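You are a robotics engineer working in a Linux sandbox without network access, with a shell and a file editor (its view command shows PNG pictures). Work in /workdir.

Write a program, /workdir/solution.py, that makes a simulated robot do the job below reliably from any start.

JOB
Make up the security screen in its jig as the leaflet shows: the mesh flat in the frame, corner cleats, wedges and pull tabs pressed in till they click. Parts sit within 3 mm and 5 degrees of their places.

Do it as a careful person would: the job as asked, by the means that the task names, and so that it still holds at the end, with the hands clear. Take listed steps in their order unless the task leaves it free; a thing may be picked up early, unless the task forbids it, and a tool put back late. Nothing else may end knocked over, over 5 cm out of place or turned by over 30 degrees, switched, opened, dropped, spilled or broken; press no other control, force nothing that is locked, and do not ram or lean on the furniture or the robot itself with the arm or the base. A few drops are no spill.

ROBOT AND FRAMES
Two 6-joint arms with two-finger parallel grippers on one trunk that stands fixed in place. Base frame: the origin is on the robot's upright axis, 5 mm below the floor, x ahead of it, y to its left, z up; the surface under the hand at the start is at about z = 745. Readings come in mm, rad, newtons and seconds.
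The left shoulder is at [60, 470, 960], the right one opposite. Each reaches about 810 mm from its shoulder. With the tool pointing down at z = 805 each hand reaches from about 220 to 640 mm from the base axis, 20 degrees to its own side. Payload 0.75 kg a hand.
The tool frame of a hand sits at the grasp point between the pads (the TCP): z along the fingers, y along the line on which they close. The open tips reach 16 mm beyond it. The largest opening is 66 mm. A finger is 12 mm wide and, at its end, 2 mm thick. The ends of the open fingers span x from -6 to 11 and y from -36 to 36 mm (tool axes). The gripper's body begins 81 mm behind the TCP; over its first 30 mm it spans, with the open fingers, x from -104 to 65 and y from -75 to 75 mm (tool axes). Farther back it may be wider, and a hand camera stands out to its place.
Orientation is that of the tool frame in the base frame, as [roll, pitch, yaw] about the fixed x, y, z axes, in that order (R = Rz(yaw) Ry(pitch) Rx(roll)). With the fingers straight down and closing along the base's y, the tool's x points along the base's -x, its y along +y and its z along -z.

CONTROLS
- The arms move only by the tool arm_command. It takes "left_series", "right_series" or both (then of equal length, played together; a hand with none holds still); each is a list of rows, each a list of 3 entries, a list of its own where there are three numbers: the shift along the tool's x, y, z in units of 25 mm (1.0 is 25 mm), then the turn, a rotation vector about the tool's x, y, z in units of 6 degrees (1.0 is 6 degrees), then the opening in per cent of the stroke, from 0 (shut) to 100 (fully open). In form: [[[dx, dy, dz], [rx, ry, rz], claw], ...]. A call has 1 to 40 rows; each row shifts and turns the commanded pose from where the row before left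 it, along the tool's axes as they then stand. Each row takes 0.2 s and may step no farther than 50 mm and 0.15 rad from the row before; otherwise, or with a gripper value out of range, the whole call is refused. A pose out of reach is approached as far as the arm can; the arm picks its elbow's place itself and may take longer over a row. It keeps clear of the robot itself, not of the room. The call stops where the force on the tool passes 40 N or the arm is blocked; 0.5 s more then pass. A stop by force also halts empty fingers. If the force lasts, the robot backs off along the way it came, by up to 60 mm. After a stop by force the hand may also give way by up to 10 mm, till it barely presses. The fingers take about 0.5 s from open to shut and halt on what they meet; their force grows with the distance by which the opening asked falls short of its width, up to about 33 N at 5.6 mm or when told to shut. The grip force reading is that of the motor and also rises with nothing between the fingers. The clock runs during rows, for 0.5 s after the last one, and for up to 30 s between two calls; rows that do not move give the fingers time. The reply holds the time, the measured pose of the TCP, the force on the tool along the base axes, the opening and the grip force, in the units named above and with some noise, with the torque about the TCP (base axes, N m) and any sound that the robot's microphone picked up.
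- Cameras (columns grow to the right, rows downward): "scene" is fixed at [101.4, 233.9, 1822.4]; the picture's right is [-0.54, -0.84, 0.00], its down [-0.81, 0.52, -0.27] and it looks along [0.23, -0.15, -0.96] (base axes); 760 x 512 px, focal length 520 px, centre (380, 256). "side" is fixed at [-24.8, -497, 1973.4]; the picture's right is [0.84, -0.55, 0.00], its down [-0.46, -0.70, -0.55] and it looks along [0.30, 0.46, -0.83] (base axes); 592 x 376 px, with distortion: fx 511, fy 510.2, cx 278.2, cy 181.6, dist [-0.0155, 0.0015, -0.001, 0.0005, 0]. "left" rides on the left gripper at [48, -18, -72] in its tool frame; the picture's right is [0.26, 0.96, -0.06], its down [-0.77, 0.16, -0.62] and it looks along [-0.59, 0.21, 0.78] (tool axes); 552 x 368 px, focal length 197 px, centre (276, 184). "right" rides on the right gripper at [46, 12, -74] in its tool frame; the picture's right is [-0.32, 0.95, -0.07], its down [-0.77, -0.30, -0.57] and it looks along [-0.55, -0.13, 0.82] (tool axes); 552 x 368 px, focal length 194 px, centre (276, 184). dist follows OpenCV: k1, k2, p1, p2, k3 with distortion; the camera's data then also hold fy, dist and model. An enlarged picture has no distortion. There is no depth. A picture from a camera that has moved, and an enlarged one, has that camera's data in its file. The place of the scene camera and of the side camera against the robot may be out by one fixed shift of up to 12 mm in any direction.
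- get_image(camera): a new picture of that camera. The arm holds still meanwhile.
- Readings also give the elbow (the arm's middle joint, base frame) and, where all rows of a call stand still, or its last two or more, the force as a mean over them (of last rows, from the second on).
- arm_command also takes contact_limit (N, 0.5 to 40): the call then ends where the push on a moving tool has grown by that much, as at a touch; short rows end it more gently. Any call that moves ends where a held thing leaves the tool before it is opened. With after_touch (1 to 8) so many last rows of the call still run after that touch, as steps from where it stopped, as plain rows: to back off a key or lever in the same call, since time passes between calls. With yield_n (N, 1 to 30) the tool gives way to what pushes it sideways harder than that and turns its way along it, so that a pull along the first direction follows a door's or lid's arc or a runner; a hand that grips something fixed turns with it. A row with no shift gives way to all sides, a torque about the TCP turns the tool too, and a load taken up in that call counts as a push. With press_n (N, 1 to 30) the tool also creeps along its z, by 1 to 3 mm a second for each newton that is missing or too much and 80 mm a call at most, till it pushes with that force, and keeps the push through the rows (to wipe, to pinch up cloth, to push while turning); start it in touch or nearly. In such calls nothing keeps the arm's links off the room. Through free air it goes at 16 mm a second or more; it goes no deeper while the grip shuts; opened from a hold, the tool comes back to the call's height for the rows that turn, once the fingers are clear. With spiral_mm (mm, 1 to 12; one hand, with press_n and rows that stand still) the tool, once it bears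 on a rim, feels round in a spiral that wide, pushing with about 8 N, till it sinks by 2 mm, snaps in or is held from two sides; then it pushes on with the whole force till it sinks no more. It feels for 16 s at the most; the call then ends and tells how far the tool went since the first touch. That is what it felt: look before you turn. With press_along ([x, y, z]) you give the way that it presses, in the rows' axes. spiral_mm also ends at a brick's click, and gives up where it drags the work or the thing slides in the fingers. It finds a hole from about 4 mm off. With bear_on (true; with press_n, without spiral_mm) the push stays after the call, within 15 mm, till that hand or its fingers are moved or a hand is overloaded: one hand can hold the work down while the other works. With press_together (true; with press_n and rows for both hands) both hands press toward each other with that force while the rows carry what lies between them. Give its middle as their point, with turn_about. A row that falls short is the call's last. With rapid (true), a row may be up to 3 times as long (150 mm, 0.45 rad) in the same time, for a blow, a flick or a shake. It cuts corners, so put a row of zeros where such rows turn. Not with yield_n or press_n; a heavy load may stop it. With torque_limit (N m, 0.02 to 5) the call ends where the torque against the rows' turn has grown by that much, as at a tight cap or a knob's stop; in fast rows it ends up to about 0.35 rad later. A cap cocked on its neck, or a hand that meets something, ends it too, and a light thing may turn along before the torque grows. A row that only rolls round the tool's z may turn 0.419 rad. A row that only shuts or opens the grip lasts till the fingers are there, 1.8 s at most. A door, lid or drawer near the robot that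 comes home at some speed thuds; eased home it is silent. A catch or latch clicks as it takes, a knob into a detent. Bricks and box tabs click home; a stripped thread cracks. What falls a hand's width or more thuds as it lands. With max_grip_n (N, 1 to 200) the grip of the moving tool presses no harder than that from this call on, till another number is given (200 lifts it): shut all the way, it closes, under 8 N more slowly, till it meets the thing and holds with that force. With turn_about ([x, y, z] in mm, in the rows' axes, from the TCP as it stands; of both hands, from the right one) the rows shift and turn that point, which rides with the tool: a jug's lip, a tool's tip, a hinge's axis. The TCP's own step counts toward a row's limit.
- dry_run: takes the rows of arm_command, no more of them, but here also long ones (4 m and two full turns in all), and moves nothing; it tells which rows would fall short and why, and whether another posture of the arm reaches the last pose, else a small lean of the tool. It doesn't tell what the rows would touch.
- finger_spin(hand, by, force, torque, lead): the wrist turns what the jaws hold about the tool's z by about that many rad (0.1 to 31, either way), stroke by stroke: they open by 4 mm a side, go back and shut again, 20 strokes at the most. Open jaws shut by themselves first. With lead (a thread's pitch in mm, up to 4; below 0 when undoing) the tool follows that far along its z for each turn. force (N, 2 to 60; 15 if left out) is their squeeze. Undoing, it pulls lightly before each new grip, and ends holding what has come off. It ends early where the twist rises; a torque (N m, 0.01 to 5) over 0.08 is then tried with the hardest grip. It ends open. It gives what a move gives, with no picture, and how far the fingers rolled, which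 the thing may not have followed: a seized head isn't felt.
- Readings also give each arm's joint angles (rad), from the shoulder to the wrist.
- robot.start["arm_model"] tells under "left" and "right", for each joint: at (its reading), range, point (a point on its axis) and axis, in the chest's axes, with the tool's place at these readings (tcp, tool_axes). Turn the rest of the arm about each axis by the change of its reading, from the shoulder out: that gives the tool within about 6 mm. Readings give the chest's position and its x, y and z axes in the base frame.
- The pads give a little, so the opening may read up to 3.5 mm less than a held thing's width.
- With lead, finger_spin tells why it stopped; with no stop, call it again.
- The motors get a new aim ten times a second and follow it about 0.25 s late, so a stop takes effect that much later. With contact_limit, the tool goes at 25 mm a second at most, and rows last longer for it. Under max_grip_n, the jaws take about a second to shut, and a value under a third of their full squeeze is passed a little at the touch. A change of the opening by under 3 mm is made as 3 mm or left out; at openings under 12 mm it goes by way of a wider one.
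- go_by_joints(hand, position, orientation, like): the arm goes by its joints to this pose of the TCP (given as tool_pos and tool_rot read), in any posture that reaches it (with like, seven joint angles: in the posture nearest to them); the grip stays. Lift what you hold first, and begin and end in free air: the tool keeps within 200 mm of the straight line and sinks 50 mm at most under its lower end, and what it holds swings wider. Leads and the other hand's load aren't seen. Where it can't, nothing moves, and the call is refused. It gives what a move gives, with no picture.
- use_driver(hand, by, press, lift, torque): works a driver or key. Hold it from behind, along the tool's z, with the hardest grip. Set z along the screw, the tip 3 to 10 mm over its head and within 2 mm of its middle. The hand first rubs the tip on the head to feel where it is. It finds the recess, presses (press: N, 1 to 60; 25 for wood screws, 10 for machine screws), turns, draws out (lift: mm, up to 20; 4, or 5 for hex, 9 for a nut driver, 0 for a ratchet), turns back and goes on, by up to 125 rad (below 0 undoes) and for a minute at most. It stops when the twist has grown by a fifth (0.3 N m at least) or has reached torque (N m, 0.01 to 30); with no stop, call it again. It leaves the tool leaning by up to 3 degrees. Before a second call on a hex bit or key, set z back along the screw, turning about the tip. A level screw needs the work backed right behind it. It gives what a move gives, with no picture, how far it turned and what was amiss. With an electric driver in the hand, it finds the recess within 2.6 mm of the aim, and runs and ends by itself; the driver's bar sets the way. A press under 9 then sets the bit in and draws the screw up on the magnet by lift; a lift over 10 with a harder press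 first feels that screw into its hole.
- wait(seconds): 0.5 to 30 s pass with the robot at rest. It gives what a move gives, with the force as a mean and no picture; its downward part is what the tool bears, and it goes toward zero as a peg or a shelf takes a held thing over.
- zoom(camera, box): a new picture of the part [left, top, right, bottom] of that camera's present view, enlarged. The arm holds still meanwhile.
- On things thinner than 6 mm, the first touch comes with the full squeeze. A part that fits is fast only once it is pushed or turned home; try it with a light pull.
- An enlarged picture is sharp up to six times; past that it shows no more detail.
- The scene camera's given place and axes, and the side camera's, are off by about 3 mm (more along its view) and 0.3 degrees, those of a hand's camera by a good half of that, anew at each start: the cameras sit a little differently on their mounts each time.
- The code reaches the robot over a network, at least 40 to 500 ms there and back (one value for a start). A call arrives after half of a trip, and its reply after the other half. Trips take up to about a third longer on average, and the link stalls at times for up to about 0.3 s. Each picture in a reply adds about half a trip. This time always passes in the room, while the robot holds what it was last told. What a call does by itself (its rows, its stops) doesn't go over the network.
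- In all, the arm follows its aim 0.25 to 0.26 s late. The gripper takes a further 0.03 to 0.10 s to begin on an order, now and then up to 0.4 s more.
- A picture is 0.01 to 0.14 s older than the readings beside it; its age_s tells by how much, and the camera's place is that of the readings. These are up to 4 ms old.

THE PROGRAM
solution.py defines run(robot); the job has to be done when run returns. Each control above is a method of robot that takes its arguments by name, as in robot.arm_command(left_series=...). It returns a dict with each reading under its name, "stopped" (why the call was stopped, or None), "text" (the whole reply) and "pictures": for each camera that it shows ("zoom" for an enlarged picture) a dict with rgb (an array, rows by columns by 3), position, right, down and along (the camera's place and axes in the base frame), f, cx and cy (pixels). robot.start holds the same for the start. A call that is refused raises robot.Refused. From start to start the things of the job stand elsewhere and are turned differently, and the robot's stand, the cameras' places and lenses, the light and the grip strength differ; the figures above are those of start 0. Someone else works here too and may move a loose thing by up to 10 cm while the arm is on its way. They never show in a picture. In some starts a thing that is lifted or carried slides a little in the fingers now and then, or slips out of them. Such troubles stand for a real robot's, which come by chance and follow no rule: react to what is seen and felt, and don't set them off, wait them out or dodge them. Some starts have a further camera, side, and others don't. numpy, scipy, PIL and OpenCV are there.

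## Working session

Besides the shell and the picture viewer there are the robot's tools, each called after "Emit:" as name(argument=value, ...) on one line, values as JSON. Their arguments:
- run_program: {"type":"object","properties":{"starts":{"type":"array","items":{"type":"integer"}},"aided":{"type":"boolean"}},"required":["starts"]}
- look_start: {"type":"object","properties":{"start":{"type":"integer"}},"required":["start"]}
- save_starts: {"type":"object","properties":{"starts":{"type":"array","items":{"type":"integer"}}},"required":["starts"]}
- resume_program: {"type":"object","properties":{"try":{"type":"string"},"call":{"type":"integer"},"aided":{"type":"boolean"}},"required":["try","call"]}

Start 0 reads:
time: 0.0
left_tool_pos: [433.2, 403.9, 1076.9]
left_tool_rot: [3.138, -0.019, -3.14]
left_force: [0.5, 0.0, -0.1]
left_torque: [0.0, 0.03, -0.01]
left_grip_width: 65.9
left_gripper_force: 0.0
left_joint angles: [0.175, 0.082, 0.0, 1.414, 0.0, 1.667, 0.175]
left_elbow: [143.0, 455.0, 1254.0]
right_tool_pos: [348.0, -41.8, 954.1]
right_tool_rot: [-3.121, -0.016, -3.133]
right_force: [0.0, 0.5, 0.7]
right_torque: [0.04, 0.01, -0.04]
right_grip_width: 65.9
right_gripper_force: 0.1
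right_joint angles: [0.977, 0.616, 0.0, 1.011, 0.002, 1.541, 0.969]
right_elbow: [183.9, -286.0, 1171.1]
chest position: [-0.1, -0.1, 960.0]
chest axes: [[1.0, 0.0, 0.0], [0.0, 1.0, 0.0], [0.0, 0.0, 1.0]]
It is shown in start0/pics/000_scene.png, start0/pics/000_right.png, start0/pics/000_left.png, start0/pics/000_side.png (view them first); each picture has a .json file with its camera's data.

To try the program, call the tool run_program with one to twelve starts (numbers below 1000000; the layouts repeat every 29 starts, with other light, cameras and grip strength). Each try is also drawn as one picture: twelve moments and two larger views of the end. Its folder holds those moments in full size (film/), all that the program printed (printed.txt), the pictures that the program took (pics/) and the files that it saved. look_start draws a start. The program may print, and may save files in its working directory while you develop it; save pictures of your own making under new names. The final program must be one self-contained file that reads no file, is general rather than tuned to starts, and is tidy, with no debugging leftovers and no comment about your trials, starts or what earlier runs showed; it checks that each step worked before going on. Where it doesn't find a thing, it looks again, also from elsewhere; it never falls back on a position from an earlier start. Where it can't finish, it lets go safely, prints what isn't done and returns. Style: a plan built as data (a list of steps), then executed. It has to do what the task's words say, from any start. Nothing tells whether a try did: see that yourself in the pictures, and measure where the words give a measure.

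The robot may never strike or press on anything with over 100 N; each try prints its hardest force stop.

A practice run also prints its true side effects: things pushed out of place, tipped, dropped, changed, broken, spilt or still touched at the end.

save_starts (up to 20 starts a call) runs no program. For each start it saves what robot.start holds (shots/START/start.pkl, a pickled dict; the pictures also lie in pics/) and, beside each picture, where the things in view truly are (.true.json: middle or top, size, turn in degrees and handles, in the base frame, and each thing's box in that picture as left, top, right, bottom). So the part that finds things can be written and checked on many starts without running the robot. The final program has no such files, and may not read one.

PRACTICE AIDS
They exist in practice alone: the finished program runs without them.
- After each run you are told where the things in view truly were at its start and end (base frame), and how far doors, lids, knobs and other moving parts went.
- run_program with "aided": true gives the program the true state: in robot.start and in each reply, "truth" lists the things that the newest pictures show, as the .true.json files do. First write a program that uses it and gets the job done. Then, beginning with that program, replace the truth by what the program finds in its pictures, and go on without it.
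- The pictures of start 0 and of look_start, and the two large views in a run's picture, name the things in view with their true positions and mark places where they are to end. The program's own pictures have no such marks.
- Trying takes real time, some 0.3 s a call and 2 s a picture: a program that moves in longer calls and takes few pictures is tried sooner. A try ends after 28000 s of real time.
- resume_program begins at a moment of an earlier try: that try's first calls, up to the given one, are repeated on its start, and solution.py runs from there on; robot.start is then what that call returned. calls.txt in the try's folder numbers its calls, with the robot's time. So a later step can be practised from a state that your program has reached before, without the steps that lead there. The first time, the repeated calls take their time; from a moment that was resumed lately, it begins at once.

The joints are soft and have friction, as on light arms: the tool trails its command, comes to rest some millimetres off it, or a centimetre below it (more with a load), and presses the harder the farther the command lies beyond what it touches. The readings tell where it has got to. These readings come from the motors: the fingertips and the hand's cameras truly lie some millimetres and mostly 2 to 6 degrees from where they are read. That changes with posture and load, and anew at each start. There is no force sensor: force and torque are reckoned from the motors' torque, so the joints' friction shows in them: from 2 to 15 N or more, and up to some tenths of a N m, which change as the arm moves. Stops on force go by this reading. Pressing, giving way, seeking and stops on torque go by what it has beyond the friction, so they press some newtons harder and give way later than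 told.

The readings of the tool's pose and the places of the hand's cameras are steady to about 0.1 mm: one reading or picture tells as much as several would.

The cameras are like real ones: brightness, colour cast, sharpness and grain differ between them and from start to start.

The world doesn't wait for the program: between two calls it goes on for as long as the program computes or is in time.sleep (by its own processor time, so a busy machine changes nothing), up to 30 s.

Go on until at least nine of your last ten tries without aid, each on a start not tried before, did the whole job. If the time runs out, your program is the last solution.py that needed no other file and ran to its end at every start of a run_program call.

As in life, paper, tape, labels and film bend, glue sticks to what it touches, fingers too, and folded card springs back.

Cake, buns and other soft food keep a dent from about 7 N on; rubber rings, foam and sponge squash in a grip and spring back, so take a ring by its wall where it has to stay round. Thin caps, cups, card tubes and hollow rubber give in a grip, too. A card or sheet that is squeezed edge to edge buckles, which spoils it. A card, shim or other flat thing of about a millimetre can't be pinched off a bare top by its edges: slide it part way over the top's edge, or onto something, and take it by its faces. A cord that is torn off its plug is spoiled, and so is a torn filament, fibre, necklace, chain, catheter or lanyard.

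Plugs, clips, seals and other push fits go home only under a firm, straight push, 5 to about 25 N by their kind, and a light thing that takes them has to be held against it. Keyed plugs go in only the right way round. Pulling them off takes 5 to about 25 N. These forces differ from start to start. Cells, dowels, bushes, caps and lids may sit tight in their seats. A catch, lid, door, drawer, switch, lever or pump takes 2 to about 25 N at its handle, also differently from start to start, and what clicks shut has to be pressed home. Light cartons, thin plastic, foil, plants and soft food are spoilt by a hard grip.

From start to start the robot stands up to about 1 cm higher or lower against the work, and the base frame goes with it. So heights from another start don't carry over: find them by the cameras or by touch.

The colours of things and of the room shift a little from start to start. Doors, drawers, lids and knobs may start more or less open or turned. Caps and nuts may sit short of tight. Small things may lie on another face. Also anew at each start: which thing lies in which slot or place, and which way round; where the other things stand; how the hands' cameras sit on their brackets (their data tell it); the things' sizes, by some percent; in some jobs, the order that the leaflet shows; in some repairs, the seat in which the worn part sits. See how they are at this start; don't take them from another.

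```bash
cd /workdir; ls -laR . | head -60; cat start0/pics/*.json; nproc; free -g; python3 -c "import cv2, scipy, numpy; print(cv2.__version__, scipy.__version__, numpy.__version__)"; pip list 2>/dev/null
```

```text
.:
total 16
drwxr-xr-x  4 agent agent 4096 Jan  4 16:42 .
drwxr-xr-x 22 root  root  4096 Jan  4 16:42 ..
drwxr-xr-x  2 agent agent 4096 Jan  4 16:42 pics
drwxr-xr-x  3 agent agent 4096 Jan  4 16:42 start0

./pics:
total 8
drwxr-xr-x 2 agent agent 4096 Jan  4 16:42 .
drwxr-xr-x 4 agent agent 4096 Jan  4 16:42 ..

./start0:
total 12
drwxr-xr-x 3 agent agent 4096 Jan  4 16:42 .
drwxr-xr-x 4 agent agent 4096 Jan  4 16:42 ..
drwxr-xr-x 2 agent agent 4096 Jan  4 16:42 pics

./start0/pics:
total 1540
drwxr-xr-x 2 agent agent   4096 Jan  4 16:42 .
drwxr-xr-x 3 agent agent   4096 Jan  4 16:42 ..
-rw-r--r-- 1 agent agent    196 Jan  1  1970 000_left.json
-rw-r--r-- 1 agent agent 272117 Jan  1  1970 000_left.png
-rw-r--r-- 1 agent agent    197 Jan  1  1970 000_right.json
-rw-r--r-- 1 agent agent 331639 Jan  1  1970 000_right.png
-rw-r--r-- 1 agent agent    197 Jan  1  1970 000_scene.json
-rw-r--r-- 1 agent agent 572001 Jan  1  1970 000_scene.png
-rw-r--r-- 1 agent agent    272 Jan  1  1970 000_side.json
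-rw-r--r-- 1 agent agent 372191 Jan  1  1970 000_side.png
{"position": [387.0, 386.3, 1148.8], "right": [-0.2584, 0.9635, 0.0696], "down": [0.7766, 0.1644, 0.6081], "along": [0.5745, 0.2113, -0.7908], "f": 197.0, "cx": 276.0, "cy": 184.0, "age_s": 0.114}{"position": [303.2, -28.8, 1028.9], "right": [0.3109, 0.9497, 0.0395], "down": [0.7804, -0.2787, 0.5597], "along": [0.5426, -0.1431, -0.8277], "f": 193.5, "cx": 276.0, "cy": 184.0, "age_s": 0.095}{"position": [101.4, 233.9, 1822.4], "right": [-0.5439, -0.8392, 0.0], "down": [-0.8071, 0.5232, -0.2735], "along": [0.2295, -0.1488, -0.9619], "f": 519.8, "cx": 380.0, "cy": 256.0, "age_s": 0.107}{"position": [-24.8, -497.0, 1973.4], "right": [0.836, -0.5488, 0.0], "down": [-0.4569, -0.696, -0.5538], "along": [0.3039, 0.463, -0.8326], "f": 511.0, "cx": 278.2, "cy": 181.6, "fy": 510.2, "dist": [-0.0155, 0.0015, -0.001, 0.0005, 0], "model": "radial", "age_s": 0.109}2
               total        used        free      shared  buff/cache   available
Mem:               3           0           3           0           0           3
Swap:              0           0           0
4.12.0 1.16.1 2.3.5
```

View /workdir/start0/pics/000_scene.png

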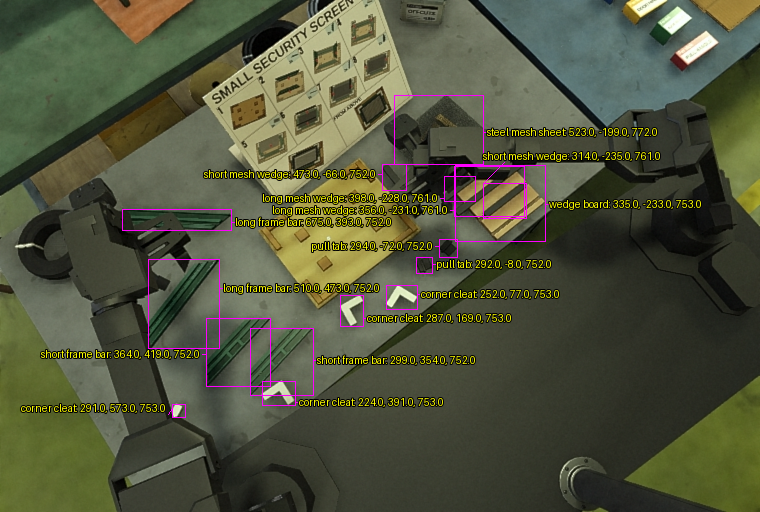

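View /workdir/start0/pics/000_right.png

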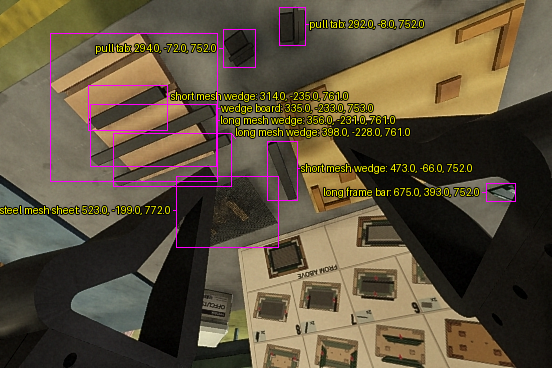

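View /workdir/start0/pics/000_left.png

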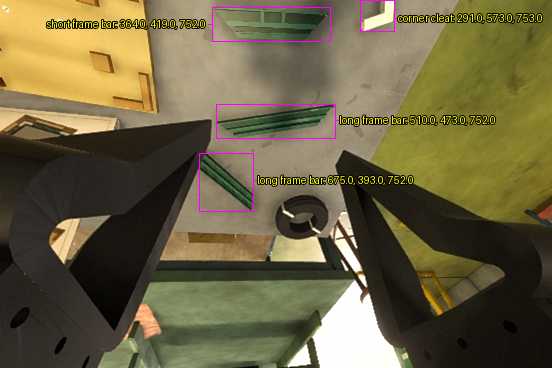

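View /workdir/start0/pics/000_side.png

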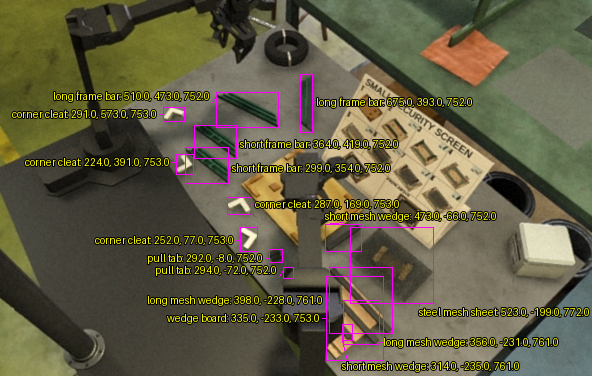

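Emit:
save_starts(starts=[0,1,2,3,4,5,6,7,8,9,10,11,12,13,14])

```text
shots/0: start.pkl, pics/000_scene.true.json, pics/000_right.true.json, pics/000_left.true.json, pics/000_side.true.json
shots/1: start.pkl, pics/000_scene.true.json, pics/000_right.true.json, pics/000_left.true.json, pics/000_side.true.json
shots/2: start.pkl, pics/000_scene.true.json, pics/000_right.true.json, pics/000_left.true.json, pics/000_side.true.json
shots/3: start.pkl, pics/000_scene.true.json, pics/000_right.true.json, pics/000_left.true.json, pics/000_side.true.json
shots/4: start.pkl, pics/000_scene.true.json, pics/000_right.true.json, pics/000_left.true.json, pics/000_side.true.json
shots/5: start.pkl, pics/000_scene.true.json, pics/000_right.true.json, pics/000_left.true.json, pics/000_side.true.json
shots/6: start.pkl, pics/000_scene.true.json, pics/000_right.true.json, pics/000_left.true.json, pics/000_side.true.json
shots/7: start.pkl, pics/000_scene.true.json, pics/000_right.true.json, pics/000_left.true.json, pics/000_side.true.json
shots/8: start.pkl, pics/000_scene.true.json, pics/000_right.true.json, pics/000_left.true.json, pics/000_side.true.json
shots/9: start.pkl, pics/000_scene.true.json, pics/000_right.true.json, pics/000_left.true.json, pics/000_side.true.json
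shots/10: start.pkl, pics/000_scene.true.json, pics/000_right.true.json, pics/000_left.true.json, pics/000_side.true.json
shots/11: start.pkl, pics/000_scene.true.json, pics/000_right.true.json, pics/000_left.true.json, pics/000_side.true.json
shots/12: start.pkl, pics/000_scene.true.json, pics/000_right.true.json, pics/000_left.true.json, pics/000_side.true.json
shots/13: start.pkl, pics/000_scene.true.json, pics/000_right.true.json, pics/000_left.true.json, pics/000_side.true.json
shots/14: start.pkl, pics/000_scene.true.json, pics/000_right.true.json, pics/000_left.true.json, pics/000_side.true.json
```

```bash
cd /workdir; ls -R shots | head -40; cat shots/0/pics/*scene*.true.json
```

```text
shots:
0
1
10
11
12
13
14
2
3
4
5
6
7
8
9

shots/0:
pics
start.pkl

shots/0/pics:
000_left.json
000_left.png
000_left.true.json
000_right.json
000_right.png
000_right.true.json
000_scene.json
000_scene.png
000_scene.true.json
000_side.json
000_side.png
000_side.true.json

shots/1:
pics
start.pkl

shots/1/pics:
{"time_s": 0.0, "things": [{"name": "long frame bar", "centre": [675.0, 393.0, 752.0], "size": [240.0, 36.0, 14.0], "yaw": 54.0, "tilt": 0, "foot_top_z": [745.0, 759.0], "box": [122, 209, 231, 230]}, {"name": "short frame bar", "centre": [364.0, 419.0, 752.0], "size": [179.0, 36.0, 14.0], "yaw": -74.0, "tilt": 0, "foot_top_z": [745.0, 759.0], "box": [206, 318, 270, 386]}, {"name": "long frame bar", "centre": [510.0, 473.0, 752.0], "size": [240.0, 36.0, 14.0], "yaw": -66.0, "tilt": 0, "foot_top_z": [745.0, 759.0], "box": [148, 259, 219, 348]}, {"name": "short frame bar", "centre": [299.0, 354.0, 752.0], "size": [179.0, 36.0, 14.0], "yaw": -75.0, "tilt": 0, "foot_top_z": [745.0, 759.0], "box": [250, 328, 313, 395]}, {"name": "steel mesh sheet", "centre": [523.0, -199.0, 772.0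], "size": [180.0, 120.0, 2.0], "yaw": -80.0, "tilt": 0, "foot_top_z": [771.0, 773.0], "box": [394, 95, 483, 164]}, {"name": "corner cleat", "centre": [291.0, 573.0, 753.0], "size": [48.0, 48.0, 16.0], "yaw": 123.0, "tilt": 0, "foot_top_z": [745.0, 760.0], "box": [172, 404, 185, 417]}, {"name": "long mesh wedge", "centre": [398.0, -228.0, 761.0], "size": [207.0, 16.0, 15.0], "yaw": -85.0, "tilt": 0, "foot_top_z": [754.0, 769.0], "box": [444, 176, 475, 201]}, {"name": "corner cleat", "centre": [224.0, 391.0, 753.0], "size": [48.0, 48.0, 16.0], "yaw": 1.0, "tilt": 0, "foot_top_z": [745.0, 760.0], "box": [262, 381, 295, 405]}, {"name": "short mesh wedge", "centre": [314.0, -235.0, 761.0], "size": [114.0, 16.0, 15.0], "yaw": 95.0, "tilt": 0, "foot_top_z": [754.0, 769.0], "box": [483, 183, 526, 218]}, {"name": "pull tab", "centre": [292.0, -8.0, 752.0], "size": [32.0, 13.0, 29.0], "yaw": -11.0, "tilt": 90, "foot_top_z": [745.0, 758.0], "box": [416, 257, 432, 273]}, {"name": "corner cleat", "centre": [287.0, 169.0, 753.0], "size": [48.0, 48.0, 16.0], "yaw": 87.0, "tilt": 0, "foot_top_z": [745.0, 760.0], "box": [340, 295, 363, 326]}, {"name": "long mesh wedge", "centre": [356.0, -231.0, 761.0], "size": [207.0, 16.0, 15.0], "yaw": -85.0, "tilt": 0, "foot_top_z": [754.0, 769.0], "box": [454, 166, 524, 216]}, {"name": "corner cleat", "centre": [252.0, 77.0, 753.0], "size": [48.0, 48.0, 16.0], "yaw": 25.0, "tilt": 0, "foot_top_z": [745.0, 760.0], "box": [386, 285, 417, 309]}, {"name": "short mesh wedge", "centre": [473.0, -66.0, 752.0], "size": [114.0, 16.0, 15.0], "yaw": 3.0, "tilt": 0, "foot_top_z": [745.0, 760.0], "box": [382, 164, 406, 190]}, {"name": "pull tab", "centre": [294.0, -72.0, 752.0], "size": [32.0, 13.0, 29.0], "yaw": -77.0, "tilt": 90, "foot_top_z": [745.0, 758.0],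 "box": [439, 239, 457, 257]}, {"name": "wedge board", "centre": [335.0, -233.0, 753.0], "size": [140.0, 156.0, 16.0], "yaw": -85.0, "tilt": 0, "foot_top_z": [745.0, 761.0], "box": [455, 165, 545, 241]}]}
```

```bash
cd /workdir; cat > /tmp/a.py <<'E'
import pickle,json,glob
s=pickle.load(open('shots/0/start.pkl','rb'))
for k,v in s.items():
    if k=='pictures':
        for c,p in v.items(): print(c,{a:(b if a!='rgb' else b.shape) for a,b in p.items()})
    else: print(k,':',v)
from PIL import Image
ims=[Image.open(f'shots/{i}/pics/000_scene.png') for i in range(15)]
print([i.size for i in ims])
for g in range(4):
    W=Image.new('RGB',(1600,1100))
    for j,im in enumerate(ims[g*4:g*4+4]): W.paste(im,((j%2)*800,(j//2)*550))
    W.save(f'/tmp/sc{g}.png')
E
python3 /tmp/a.py
```

```text
stopped : None
text : time: 0.0
left_tool_pos: [433.2, 403.9, 1076.9]
left_tool_rot: [3.138, -0.019, -3.14]
left_force: [0.5, 0.0, -0.1]
left_torque: [0.0, 0.03, -0.01]
left_grip_width: 65.9
left_gripper_force: 0.0
left_joint angles: [0.175, 0.082, 0.0, 1.414, 0.0, 1.667, 0.175]
left_elbow: [143.0, 455.0, 1254.0]
right_tool_pos: [348.0, -41.8, 954.1]
right_tool_rot: [-3.121, -0.016, -3.133]
right_force: [0.0, 0.5, 0.7]
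right_torque: [0.04, 0.01, -0.04]
right_grip_width: 65.9
right_gripper_force: 0.1
right_joint angles: [0.977, 0.616, 0.0, 1.011, 0.002, 1.541, 0.969]
right_elbow: [183.9, -286.0, 1171.1]
chest position: [-0.1, -0.1, 960.0]
chest axes: [[1.0, 0.0, 0.0], [0.0, 1.0, 0.0], [0.0, 0.0, 1.0]]
time : 0.0
left_tool_pos : [433.2, 403.9, 1076.9]
left_tool_rot : [3.138, -0.019, -3.14]
left_force : [0.5, 0.0, -0.1]
left_torque : [0.0, 0.03, -0.01]
left_grip_width : 65.9
left_gripper_force : 0.0
left_joint angles : [0.175, 0.082, 0.0, 1.414, 0.0, 1.667, 0.175]
left_elbow : [143.0, 455.0, 1254.0]
right_tool_pos : [348.0, -41.8, 954.1]
right_tool_rot : [-3.121, -0.016, -3.133]
right_force : [0.0, 0.5, 0.7]
right_torque : [0.04, 0.01, -0.04]
right_grip_width : 65.9
right_gripper_force : 0.1
right_joint angles : [0.977, 0.616, 0.0, 1.011, 0.002, 1.541, 0.969]
right_elbow : [183.9, -286.0, 1171.1]
chest position : [-0.1, -0.1, 960.0]
chest axes : [[1.0, 0.0, 0.0], [0.0, 1.0, 0.0], [0.0, 0.0, 1.0]]
scene {'position': array([ 101.4,  233.9, 1822.4]), 'right': array([-0.5439, -0.8392,  0.    ]), 'down': array([-0.8071,  0.5232, -0.2735]), 'along': array([ 0.2295, -0.1488, -0.9619]), 'f': 519.8, 'cx': 380.0, 'cy': 256.0, 'age_s': 0.107, 'rgb': (512, 760, 3)}
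right {'position': array([ 303.2,  -28.8, 1028.9]), 'right': array([0.3109, 0.9497, 0.0395]), 'down': array([ 0.7804, -0.2787,  0.5597]), 'along': array([ 0.5426, -0.1431, -0.8277]), 'f': 193.5, 'cx': 276.0, 'cy': 184.0, 'age_s': 0.095, 'rgb': (368, 552, 3)}
left {'position': array([ 387. ,  386.3, 1148.8]), 'right': array([-0.2584,  0.9635,  0.0696]), 'down': array([0.7766, 0.1644, 0.6081]), 'along': array([ 0.5745,  0.2113, -0.7908]), 'f': 197.0, 'cx': 276.0, 'cy': 184.0, 'age_s': 0.114, 'rgb': (368, 552, 3)}
side {'position': array([ -24.8, -497. , 1973.4]), 'right': array([ 0.836 , -0.5488,  0.    ]), 'down': array([-0.4569, -0.696 , -0.5538]), 'along': array([ 0.3039,  0.463 , -0.8326]), 'f': 511.0, 'cx': 278.2, 'cy': 181.6, 'fy': 510.2, 'dist': array([-0.0155,  0.0015, -0.001 ,  0.0005,  0.    ]), 'model': 'radial', 'age_s': 0.109, 'rgb': (376, 592, 3)}
arm_model : {'left': {'at': [0.17506, 0.08203, 0.0, 1.41389, 0.00017, 1.66627, 0.17523], 'range': [[-3.05433, 3.05433], [-1.81514, 1.22173], [0.0, 0.0], [0.03491, 3.10669], [-3.05433, 3.05433], [-1.8326, 2.19911], [-3.05433, 3.05433]], 'point': [[60.0, 470.0, -48.1], [60.0, 470.0, 0.0], [60.0, 470.0, 0.0], [142.6, 455.4, 294.1], [339.0, 420.6, 309.1], [437.2, 403.3, 316.6], [435.1, 403.6, 211.8]], 'axis': [[0.0, 0.0, -1.0], [0.1742, 0.9847, 0.0], [0.0, 0.0, 0.0], [0.1742, 0.9847, 0.0], [-0.9819, 0.1737, -0.0748], [0.1742, 0.9847, -0.0002], [0.0203, -0.0034, 0.9998]], 'slides': [False, False, False, False, False, False, False], 'tcp': [433.2, 403.9, 116.9], 'tool_axes': [[-0.9998, -0.0009, 0.0195], [-0.0008, 1.0, 0.0034], [-0.0195, 0.0034, -0.9998]]}, 'right': {'at': [0.97791, 0.61575, 0.0, 1.01055, 0.00122, 1.54182, 0.96883], 'range': [[-3.05433, 3.05433], [-1.81514, 1.22173], [0.0, 0.0], [0.03491, 3.10669], [-3.05433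, 3.05433], [-1.8326, 2.19911], [-3.05433, 3.05433]], 'point': [[60.0, -470.0, -48.0], [60.0, -470.0, 0.0], [60.0, -470.0, 0.0], [184.0, -286.0, 210.5], [295.6, -120.4, 199.4], [351.3, -37.6, 193.9], [349.7, -39.8, 89.2]], 'axis': [[0.0, 0.0, 1.0], [-0.8293, 0.5588, 0.0], [0.0, 0.0, 0.0], [-0.8293, 0.5588, 0.0], [0.5579, 0.8281, -0.0555], [-0.8293, 0.5588, 0.0013], [-0.0159, -0.0212, -0.9996]], 'slides': [False, False, False, False, False, False, False], 'tcp': [348.2, -41.8, -5.8], 'tool_axes': [[-0.9999, -0.0081, 0.0153], [-0.0084, 0.9997, -0.0211], [-0.0151, -0.0212, -0.9997]]}}
[(760, 512), (760, 512), (760, 512), (760, 512), (760, 512), (760, 512), (760, 512), (760, 512), (760, 512), (760, 512), (760, 512), (760, 512), (760, 512), (760, 512), (760, 512)]
```

View /tmp/sc0.png

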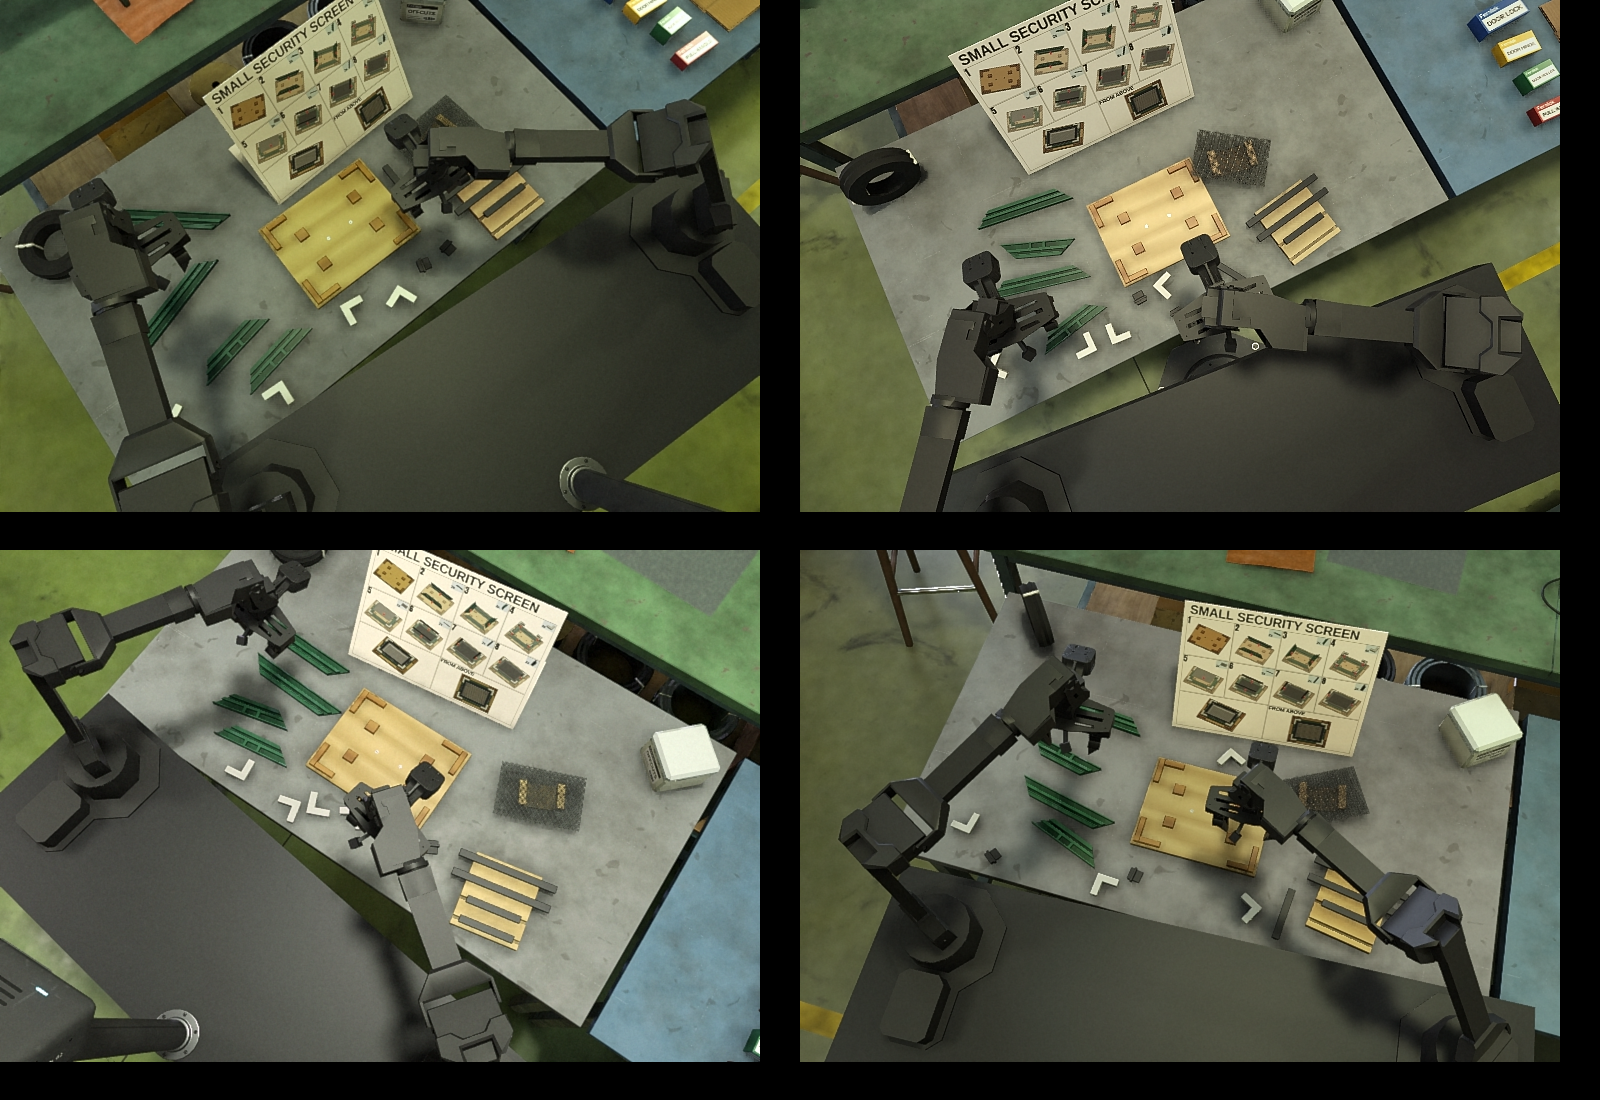

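```bash
cd /workdir; cat > solution.py <<'E'
import numpy as np
def run(robot):
    boxes=[[370,45,600,210]]
    for j in range(4):
        boxes.append([378+j*46,62+j*7,448+j*46,112+j*7])
    for j in range(4):
        boxes.append([372+j*45,103+j*7,442+j*45,153+j*7])
    boxes+= [[385,140,455,190],[475,158,545,208],[215,215,335,325],[280,305,360,355],[320,195,470,335],[420,320,520,400],[500,300,600,410],[480,205,580,285],[150,250,220,320]]
    for b in boxes:
        r=robot.zoom(camera='scene',box=b)
        p=r['pictures']['zoom']
        print(b,p['rgb'].shape,{k:v for k,v in p.items() if k!='rgb'})
    print(r['text'])
    print(robot.start.get('truth'))
    print(dir(robot))
E
```

```text
(no output)
```

Emit:
run_program(starts=[3], aided=true)

```text
start 3: the program ran to its end; ended at 2 s after 18 calls; force stops 0; side effects: none; picture: runs/002_start3/film.png
truly, at the start (base frame, mm): long frame bar middle [632.0, 351.0, 756.0], turned -99.0 degrees; short frame bar middle [506.0, 390.0, 756.0], turned 74.0 degrees; long frame bar middle [398.0, 357.0, 756.0], turned 74.0 degrees; short frame bar middle [325.0, 328.0, 756.0], turned -113.0 degrees; steel mesh sheet middle [532.0, -178.0, 775.0], turned -65.0 degrees; corner cleat middle [315.0, 549.0, 757.0], turned -100.0 degrees; long mesh wedge middle [373.0, -280.0, 765.0], turned -102.0 degrees; corner cleat middle [579.0, 29.0, 757.0], turned 59.0 degrees; short mesh wedge middle [294.0, -263.0, 765.0], turned 78.0 degrees; pull tab middle [279.0, 170.0, 756.0], turned -10.0 degrees; corner cleat middle [240.0, 224.0, 757.0], turned 84.0 degrees; long mesh wedge middle [333.0, -272.0, 765.0], turned -102.0 degrees; corner cleat middle [261.0, -64.0, 757.0], turned -32.0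 degrees; short mesh wedge middle [267.0, -140.0, 756.0], turned 171.0 degrees; pull tab middle [255.0, 469.0, 756.0], turned 52.0 degrees; mesh rest middle [537.0, -177.0, 762.0], turned -82.0 degrees
truly, at the end (base frame, mm): long frame bar middle [632.0, 351.0, 756.0], turned -99.0 degrees; short frame bar middle [506.0, 390.0, 756.0], turned 74.0 degrees; long frame bar middle [398.0, 357.0, 756.0], turned 74.0 degrees; short frame bar middle [325.0, 328.0, 756.0], turned -113.0 degrees; steel mesh sheet middle [532.0, -178.0, 775.0], turned -65.0 degrees; corner cleat middle [315.0, 549.0, 757.0], turned -100.0 degrees; long mesh wedge middle [373.0, -280.0, 765.0], turned -102.0 degrees; corner cleat middle [579.0, 29.0, 757.0], turned 59.0 degrees; short mesh wedge middle [294.0, -263.0, 765.0], turned 78.0 degrees; pull tab middle [279.0, 170.0, 756.0], turned -10.0 degrees; corner cleat middle [240.0, 224.0, 757.0], turned 84.0 degrees; long mesh wedge middle [333.0, -272.0, 765.0], turned -102.0 degrees; corner cleat middle [261.0, -64.0, 757.0], turned -32.0 degrees; short mesh wedge middle [267.0, -140.0, 756.0], turned 171.0 degrees; pull tab middle [255.0, 469.0, 756.0], turned 52.0 degrees; mesh rest middle [537.0, -177.0, 762.0], turned -82.0 degrees
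, {'name': 'long frame bar', 'centre': [398.0, 357.0, 756.0], 'size': [229.0, 34.0, 13.0], 'yaw': 74.0, 'tilt': 0, 'foot_top_z': [749.0, 763.0]}, {'name': 'short frame bar', 'centre': [325.0, 328.0, 756.0], 'size': [172.0, 34.0, 13.0], 'yaw': -113.0, 'tilt': 0, 'foot_top_z': [749.0, 763.0]}, {'name': 'steel mesh sheet', 'centre': [532.0, -178.0, 775.0], 'size': [172.0, 114.0, 2.0], 'yaw': -65.0, 'tilt': 0, 'foot_top_z': [774.0, 776.0]}, {'name': 'corner cleat', 'centre': [315.0, 549.0, 757.0], 'size': [46.0, 46.0, 15.0], 'yaw': -100.0, 'tilt': 0, 'foot_top_z': [749.0, 764.0]}, {'name': 'long mesh wedge', 'centre': [373.0, -280.0, 765.0], 'size': [198.0, 15.0, 14.0], 'yaw': -102.0, 'tilt': 0, 'foot_top_z': [758.0, 772.0]}, {'name': 'corner cleat', 'centre': [579.0, 29.0, 757.0], 'size': [46.0, 46.0, 15.0], 'yaw': 59.0, 'tilt': 0, 'foot_top_z': [749.0, 764.0]}, {'name': 'short mesh wedge', 'centre': [294.0, -263.0, 765.0], 'size': [109.0, 15.0, 14.0], 'yaw': 78.0, 'tilt': 0, 'foot_top_z': [758.0, 772.0]}, {'name': 'pull tab', 'centre': [279.0, 170.0, 756.0], 'size': [31.0, 13.0, 27.0], 'yaw': -10.0, 'tilt': 90, 'foot_top_z': [749.0, 762.0]}, {'name': 'corner cleat', 'centre': [240.0, 224.0, 757.0], 'size': [46.0, 46.0, 15.0], 'yaw': 84.0, 'tilt': 0, 'foot_top_z': [749.0, 764.0]}, {'name': 'long mesh wedge', 'centre': [333.0, -272.0, 765.0], 'size': [198.0, 15.0, 14.0], 'yaw': -102.0, 'tilt': 0, 'foot_top_z': [758.0, 772.0]}, {'name': 'corner cleat', 'centre': [261.0, -64.0, 757.0], 'size': [46.0, 46.0, 15.0], 'yaw': -32.0, 'tilt': 0, 'foot_top_z': [749.0, 764.0]}, {'name': 'short mesh wedge', 'centre': [267.0, -140.0, 756.0], 'size': [109.0, 15.0, 14.0], 'yaw': 171.0, 'tilt': 0, 'foot_top_z': [749.0, 764.0]}, {'name': 'pull tab', 'centre': [255.0, 469.0, 756.0], 'size': [31.0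, 13.0, 27.0], 'yaw': 52.0, 'tilt': 90, 'foot_top_z': [749.0, 762.0]}, {'name': 'mesh rest', 'centre': [537.0, -177.0, 762.0], 'size': [99.0, 55.0, 25.0], 'yaw': -82.0, 'tilt': 0, 'foot_top_z': [749.0, 774.0]}]
['Refused', '__class__', '__copy__', '__deepcopy__', '__delattr__', '__dict__', '__dir__', '__doc__', '__eq__', '__firstlineno__', '__format__', '__ge__', '__getattr__', '__getattribute__', '__getstate__', '__gt__', '__hash__', '__init__', '__init_subclass__', '__le__', '__lt__', '__module__', '__ne__', '__new__', '__reduce__', '__reduce_ex__', '__repr__', '__setattr__', '__sizeof__', '__static_attributes__', '__str__', '__subclasshook__', '__weakref__', '_answer', '_n', 'start']
```

```bash
cd /workdir; ls -R runs/002_start3; head -c 3000 runs/002_start3/printed.txt; cat runs/002_start3/calls.txt | head -5
```

```text
runs/002_start3:
calls.txt
film
film.png
pics
printed.txt
solution.py

runs/002_start3/film:
00_0s.png
01_0s.png
02_0s.png
03_0s.png
04_0s.png
05_0s.png
06_2s.png
07_2s.png
08_2s.png
09_2s.png
10_2s.png
11_2s.png

runs/002_start3/pics:
000_left.json
000_left.png
000_right.json
000_right.png
000_scene.json
000_scene.png
000_side.json
000_side.png
001_zoom.json
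001_zoom.png
002_zoom.json
002_zoom.png
003_zoom.json
003_zoom.png
004_zoom.json
004_zoom.png
005_zoom.json
005_zoom.png
006_zoom.json
006_zoom.png
007_zoom.json
007_zoom.png
008_zoom.json
008_zoom.png
009_zoom.json
009_zoom.png
010_zoom.json
010_zoom.png
011_zoom.json
011_zoom.png
012_zoom.json
012_zoom.png
013_zoom.json
013_zoom.png
014_zoom.json
014_zoom.png
015_zoom.json
015_zoom.png
016_zoom.json
016_zoom.png
017_zoom.json
017_zoom.png
018_zoom.json
018_zoom.png
[370, 45, 600, 210] (512, 760, 3) {'position': array([-133.4,   -9.4, 2134.1]), 'right': array([ 0.2248, -0.9744,  0.    ]), 'down': array([-0.8938, -0.2062, -0.3983]), 'along': array([ 0.3881,  0.0896, -0.9172]), 'f': 2182.5, 'cx': 54.2, 'cy': 654.7, 'age_s': 0.077}
[378, 62, 448, 112] (512, 760, 3) {'position': array([-133.4,   -9.4, 2134.1]), 'right': array([ 0.2248, -0.9744,  0.    ]), 'down': array([-0.8938, -0.2062, -0.3983]), 'along': array([ 0.3881,  0.0896, -0.9172]), 'f': 7202.3, 'cx': 42.1, 'cy': 1986.6, 'age_s': 0.054}
[424, 69, 494, 119] (512, 760, 3) {'position': array([-133.4,   -9.4, 2134.1]), 'right': array([ 0.2248, -0.9744,  0.    ]), 'down': array([-0.8938, -0.2062, -0.3983]), 'along': array([ 0.3881,  0.0896, -0.9172]), 'f': 7202.3, 'cx': -429.0, 'cy': 1914.9, 'age_s': 0.097}
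[470, 76, 540, 126] (512, 760, 3) {'position': array([-133.4,   -9.4, 2134.1]), 'right': array([ 0.2248, -0.9744,  0.    ]), 'down': array([-0.8938, -0.2062, -0.3983]), 'along': array([ 0.3881,  0.0896, -0.9172]), 'f': 7202.3, 'cx': -900.0, 'cy': 1843.2, 'age_s': 0.074}
[516, 83, 586, 133] (512, 760, 3) {'position': array([-133.4,   -9.4, 2134.1]), 'right': array([ 0.2248, -0.9744,  0.    ]), 'down': array([-0.8938, -0.2062, -0.3983]), 'along': array([ 0.3881,  0.0896, -0.9172]), 'f': 7202.3, 'cx': -1371.0, 'cy': 1771.5, 'age_s': 0.118}
[372, 103, 442, 153] (512, 760, 3) {'position': array([-133.4,   -9.4, 2134.1]), 'right': array([ 0.2248, -0.9744,  0.    ]), 'down': array([-0.8938, -0.2062, -0.3983]), 'along': array([ 0.3881,  0.0896, -0.9172]), 'f': 7202.3, 'cx': 103.5, 'cy': 1566.7, 'age_s': 0.095}
[417, 110, 487, 160] (512, 760, 3) {'position': array([-133.4,   -9.4, 2134.1]), 'right': array([ 0.2248, -0.9744,  0.    ]), 'down': array([-0.8938, -0.2062, -0.3983]), 'along': array([ 0.3881,  0.0896, -0.9172]), 'f': 7202.3, 'cx': -357.3, 'cy': 1495.0, 'age_s': 0.082}
[462, 117, 532, 167] (512, 760, 3) {'position': array([-133.4,   -9.4, 2134.1]), 'right': array([ 0.2248, -0.9744,  0.    ]), 'down': array([-0.8938, -0.2062, -0.3983]), 'along': array([ 0.3881,  0.0896, -0.9172]), 'f': 7202.3, 'cx': -818.1, 'cy': 1423.4, 'age_s': 0.059}
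[507, 124, 577, 174] (512, 760, 3) {'position': array([-133.4,   -9.4, 2134.1]), 'right': array([ 0.2248, -0.9744,  0.    ]), 'down': array([-0.8938, -0.2062, -0.3983]), 'along': array([ 0.3881,  0.0896, -0.9172]), 'f': 7202.3, 'cx': -1278.9, 'cy': 1351.7, 'age_s': 0.102}
[385, 140, 455, 190] (512, 760, 3) {'position': array([-133.4,   -9.4, 2134.1]), 'right': array([ 0.2248, -0.9744,  0.    ]), 'down': array([-0.8938, -0.2062, -0.3983]), 'along': array([ 0.3881,  0.0896, -0.9172]), 'f': 7202.3, 'cx': -29.6, 'cy': 1187.8, 'age_s': 0.069}
[475, 158, 545, 208] (512, 760, 3) {'position': array([-133.4,   -9.4, 2134.1]), 'right': array([ 0.2248, -0.9744,  0.    ]), 'down': array([-0.8938, -0.2062, -0.3983]), 'along': array([ 0.3881,  0.0896, -0.9172]), 'f': 7202.3, 'cx': -951.2, 'cy': 1003.5, 'age_s': 0.103}
[215, 215, 335, 321 0.1 s zoom
2 0.2 s zoom
3 0.3 s zoom
4 0.4 s zoom
5 0.5 s zoom
```

View /workdir/runs/002_start3/film.png

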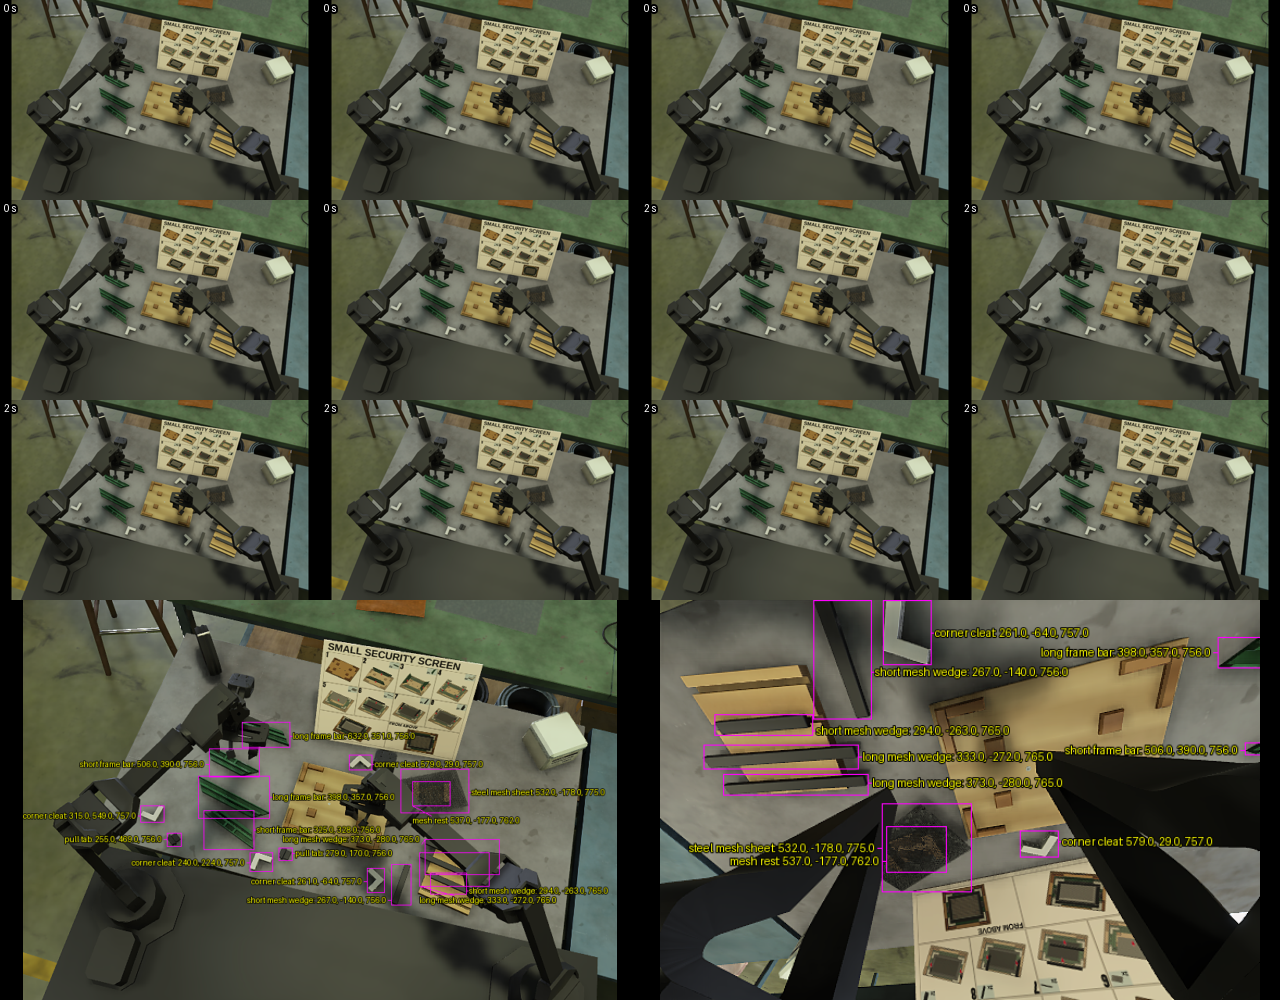

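```bash
cd /workdir; mkdir -p tools; cat > tools/mont.py <<'E'
import sys
from PIL import Image, ImageDraw
def mont(files,out,cols=2,scale=1.0):
    ims=[Image.open(f).convert('RGB') for f in files]
    ims=[i.resize((int(i.width*scale),int(i.height*scale)),Image.LANCZOS) for i in ims]
    w=max(i.width for i in ims);h=max(i.height for i in ims)
    W=Image.new('RGB',(w*cols,h*((len(ims)+cols-1)//cols)))
    d=ImageDraw.Draw(W)
    for j,im in enumerate(ims):
        W.paste(im,((j%cols)*w,(j//cols)*h)); d.text(((j%cols)*w+3,(j//cols)*h+3),files[j].split('/')[-1],fill=(255,255,0))
    W.save(out)
if __name__=='__main__':
    mont(sys.argv[4:],sys.argv[1],int(sys.argv[2]),float(sys.argv[3]))
E
P=runs/002_start3/pics; python3 tools/mont.py /tmp/m1.png 2 1 $P/00[2-5]_zoom.png;  python3 tools/mont.py /tmp/m2.png 2 1 $P/00[6-9]_zoom.png; python3 tools/mont.py /tmp/m3.png 2 1 $P/01[0-3]_zoom.png; python3 tools/mont.py /tmp/m4.png 2 1 $P/01[4-7]_zoom.png
```

```text
(no output)
```

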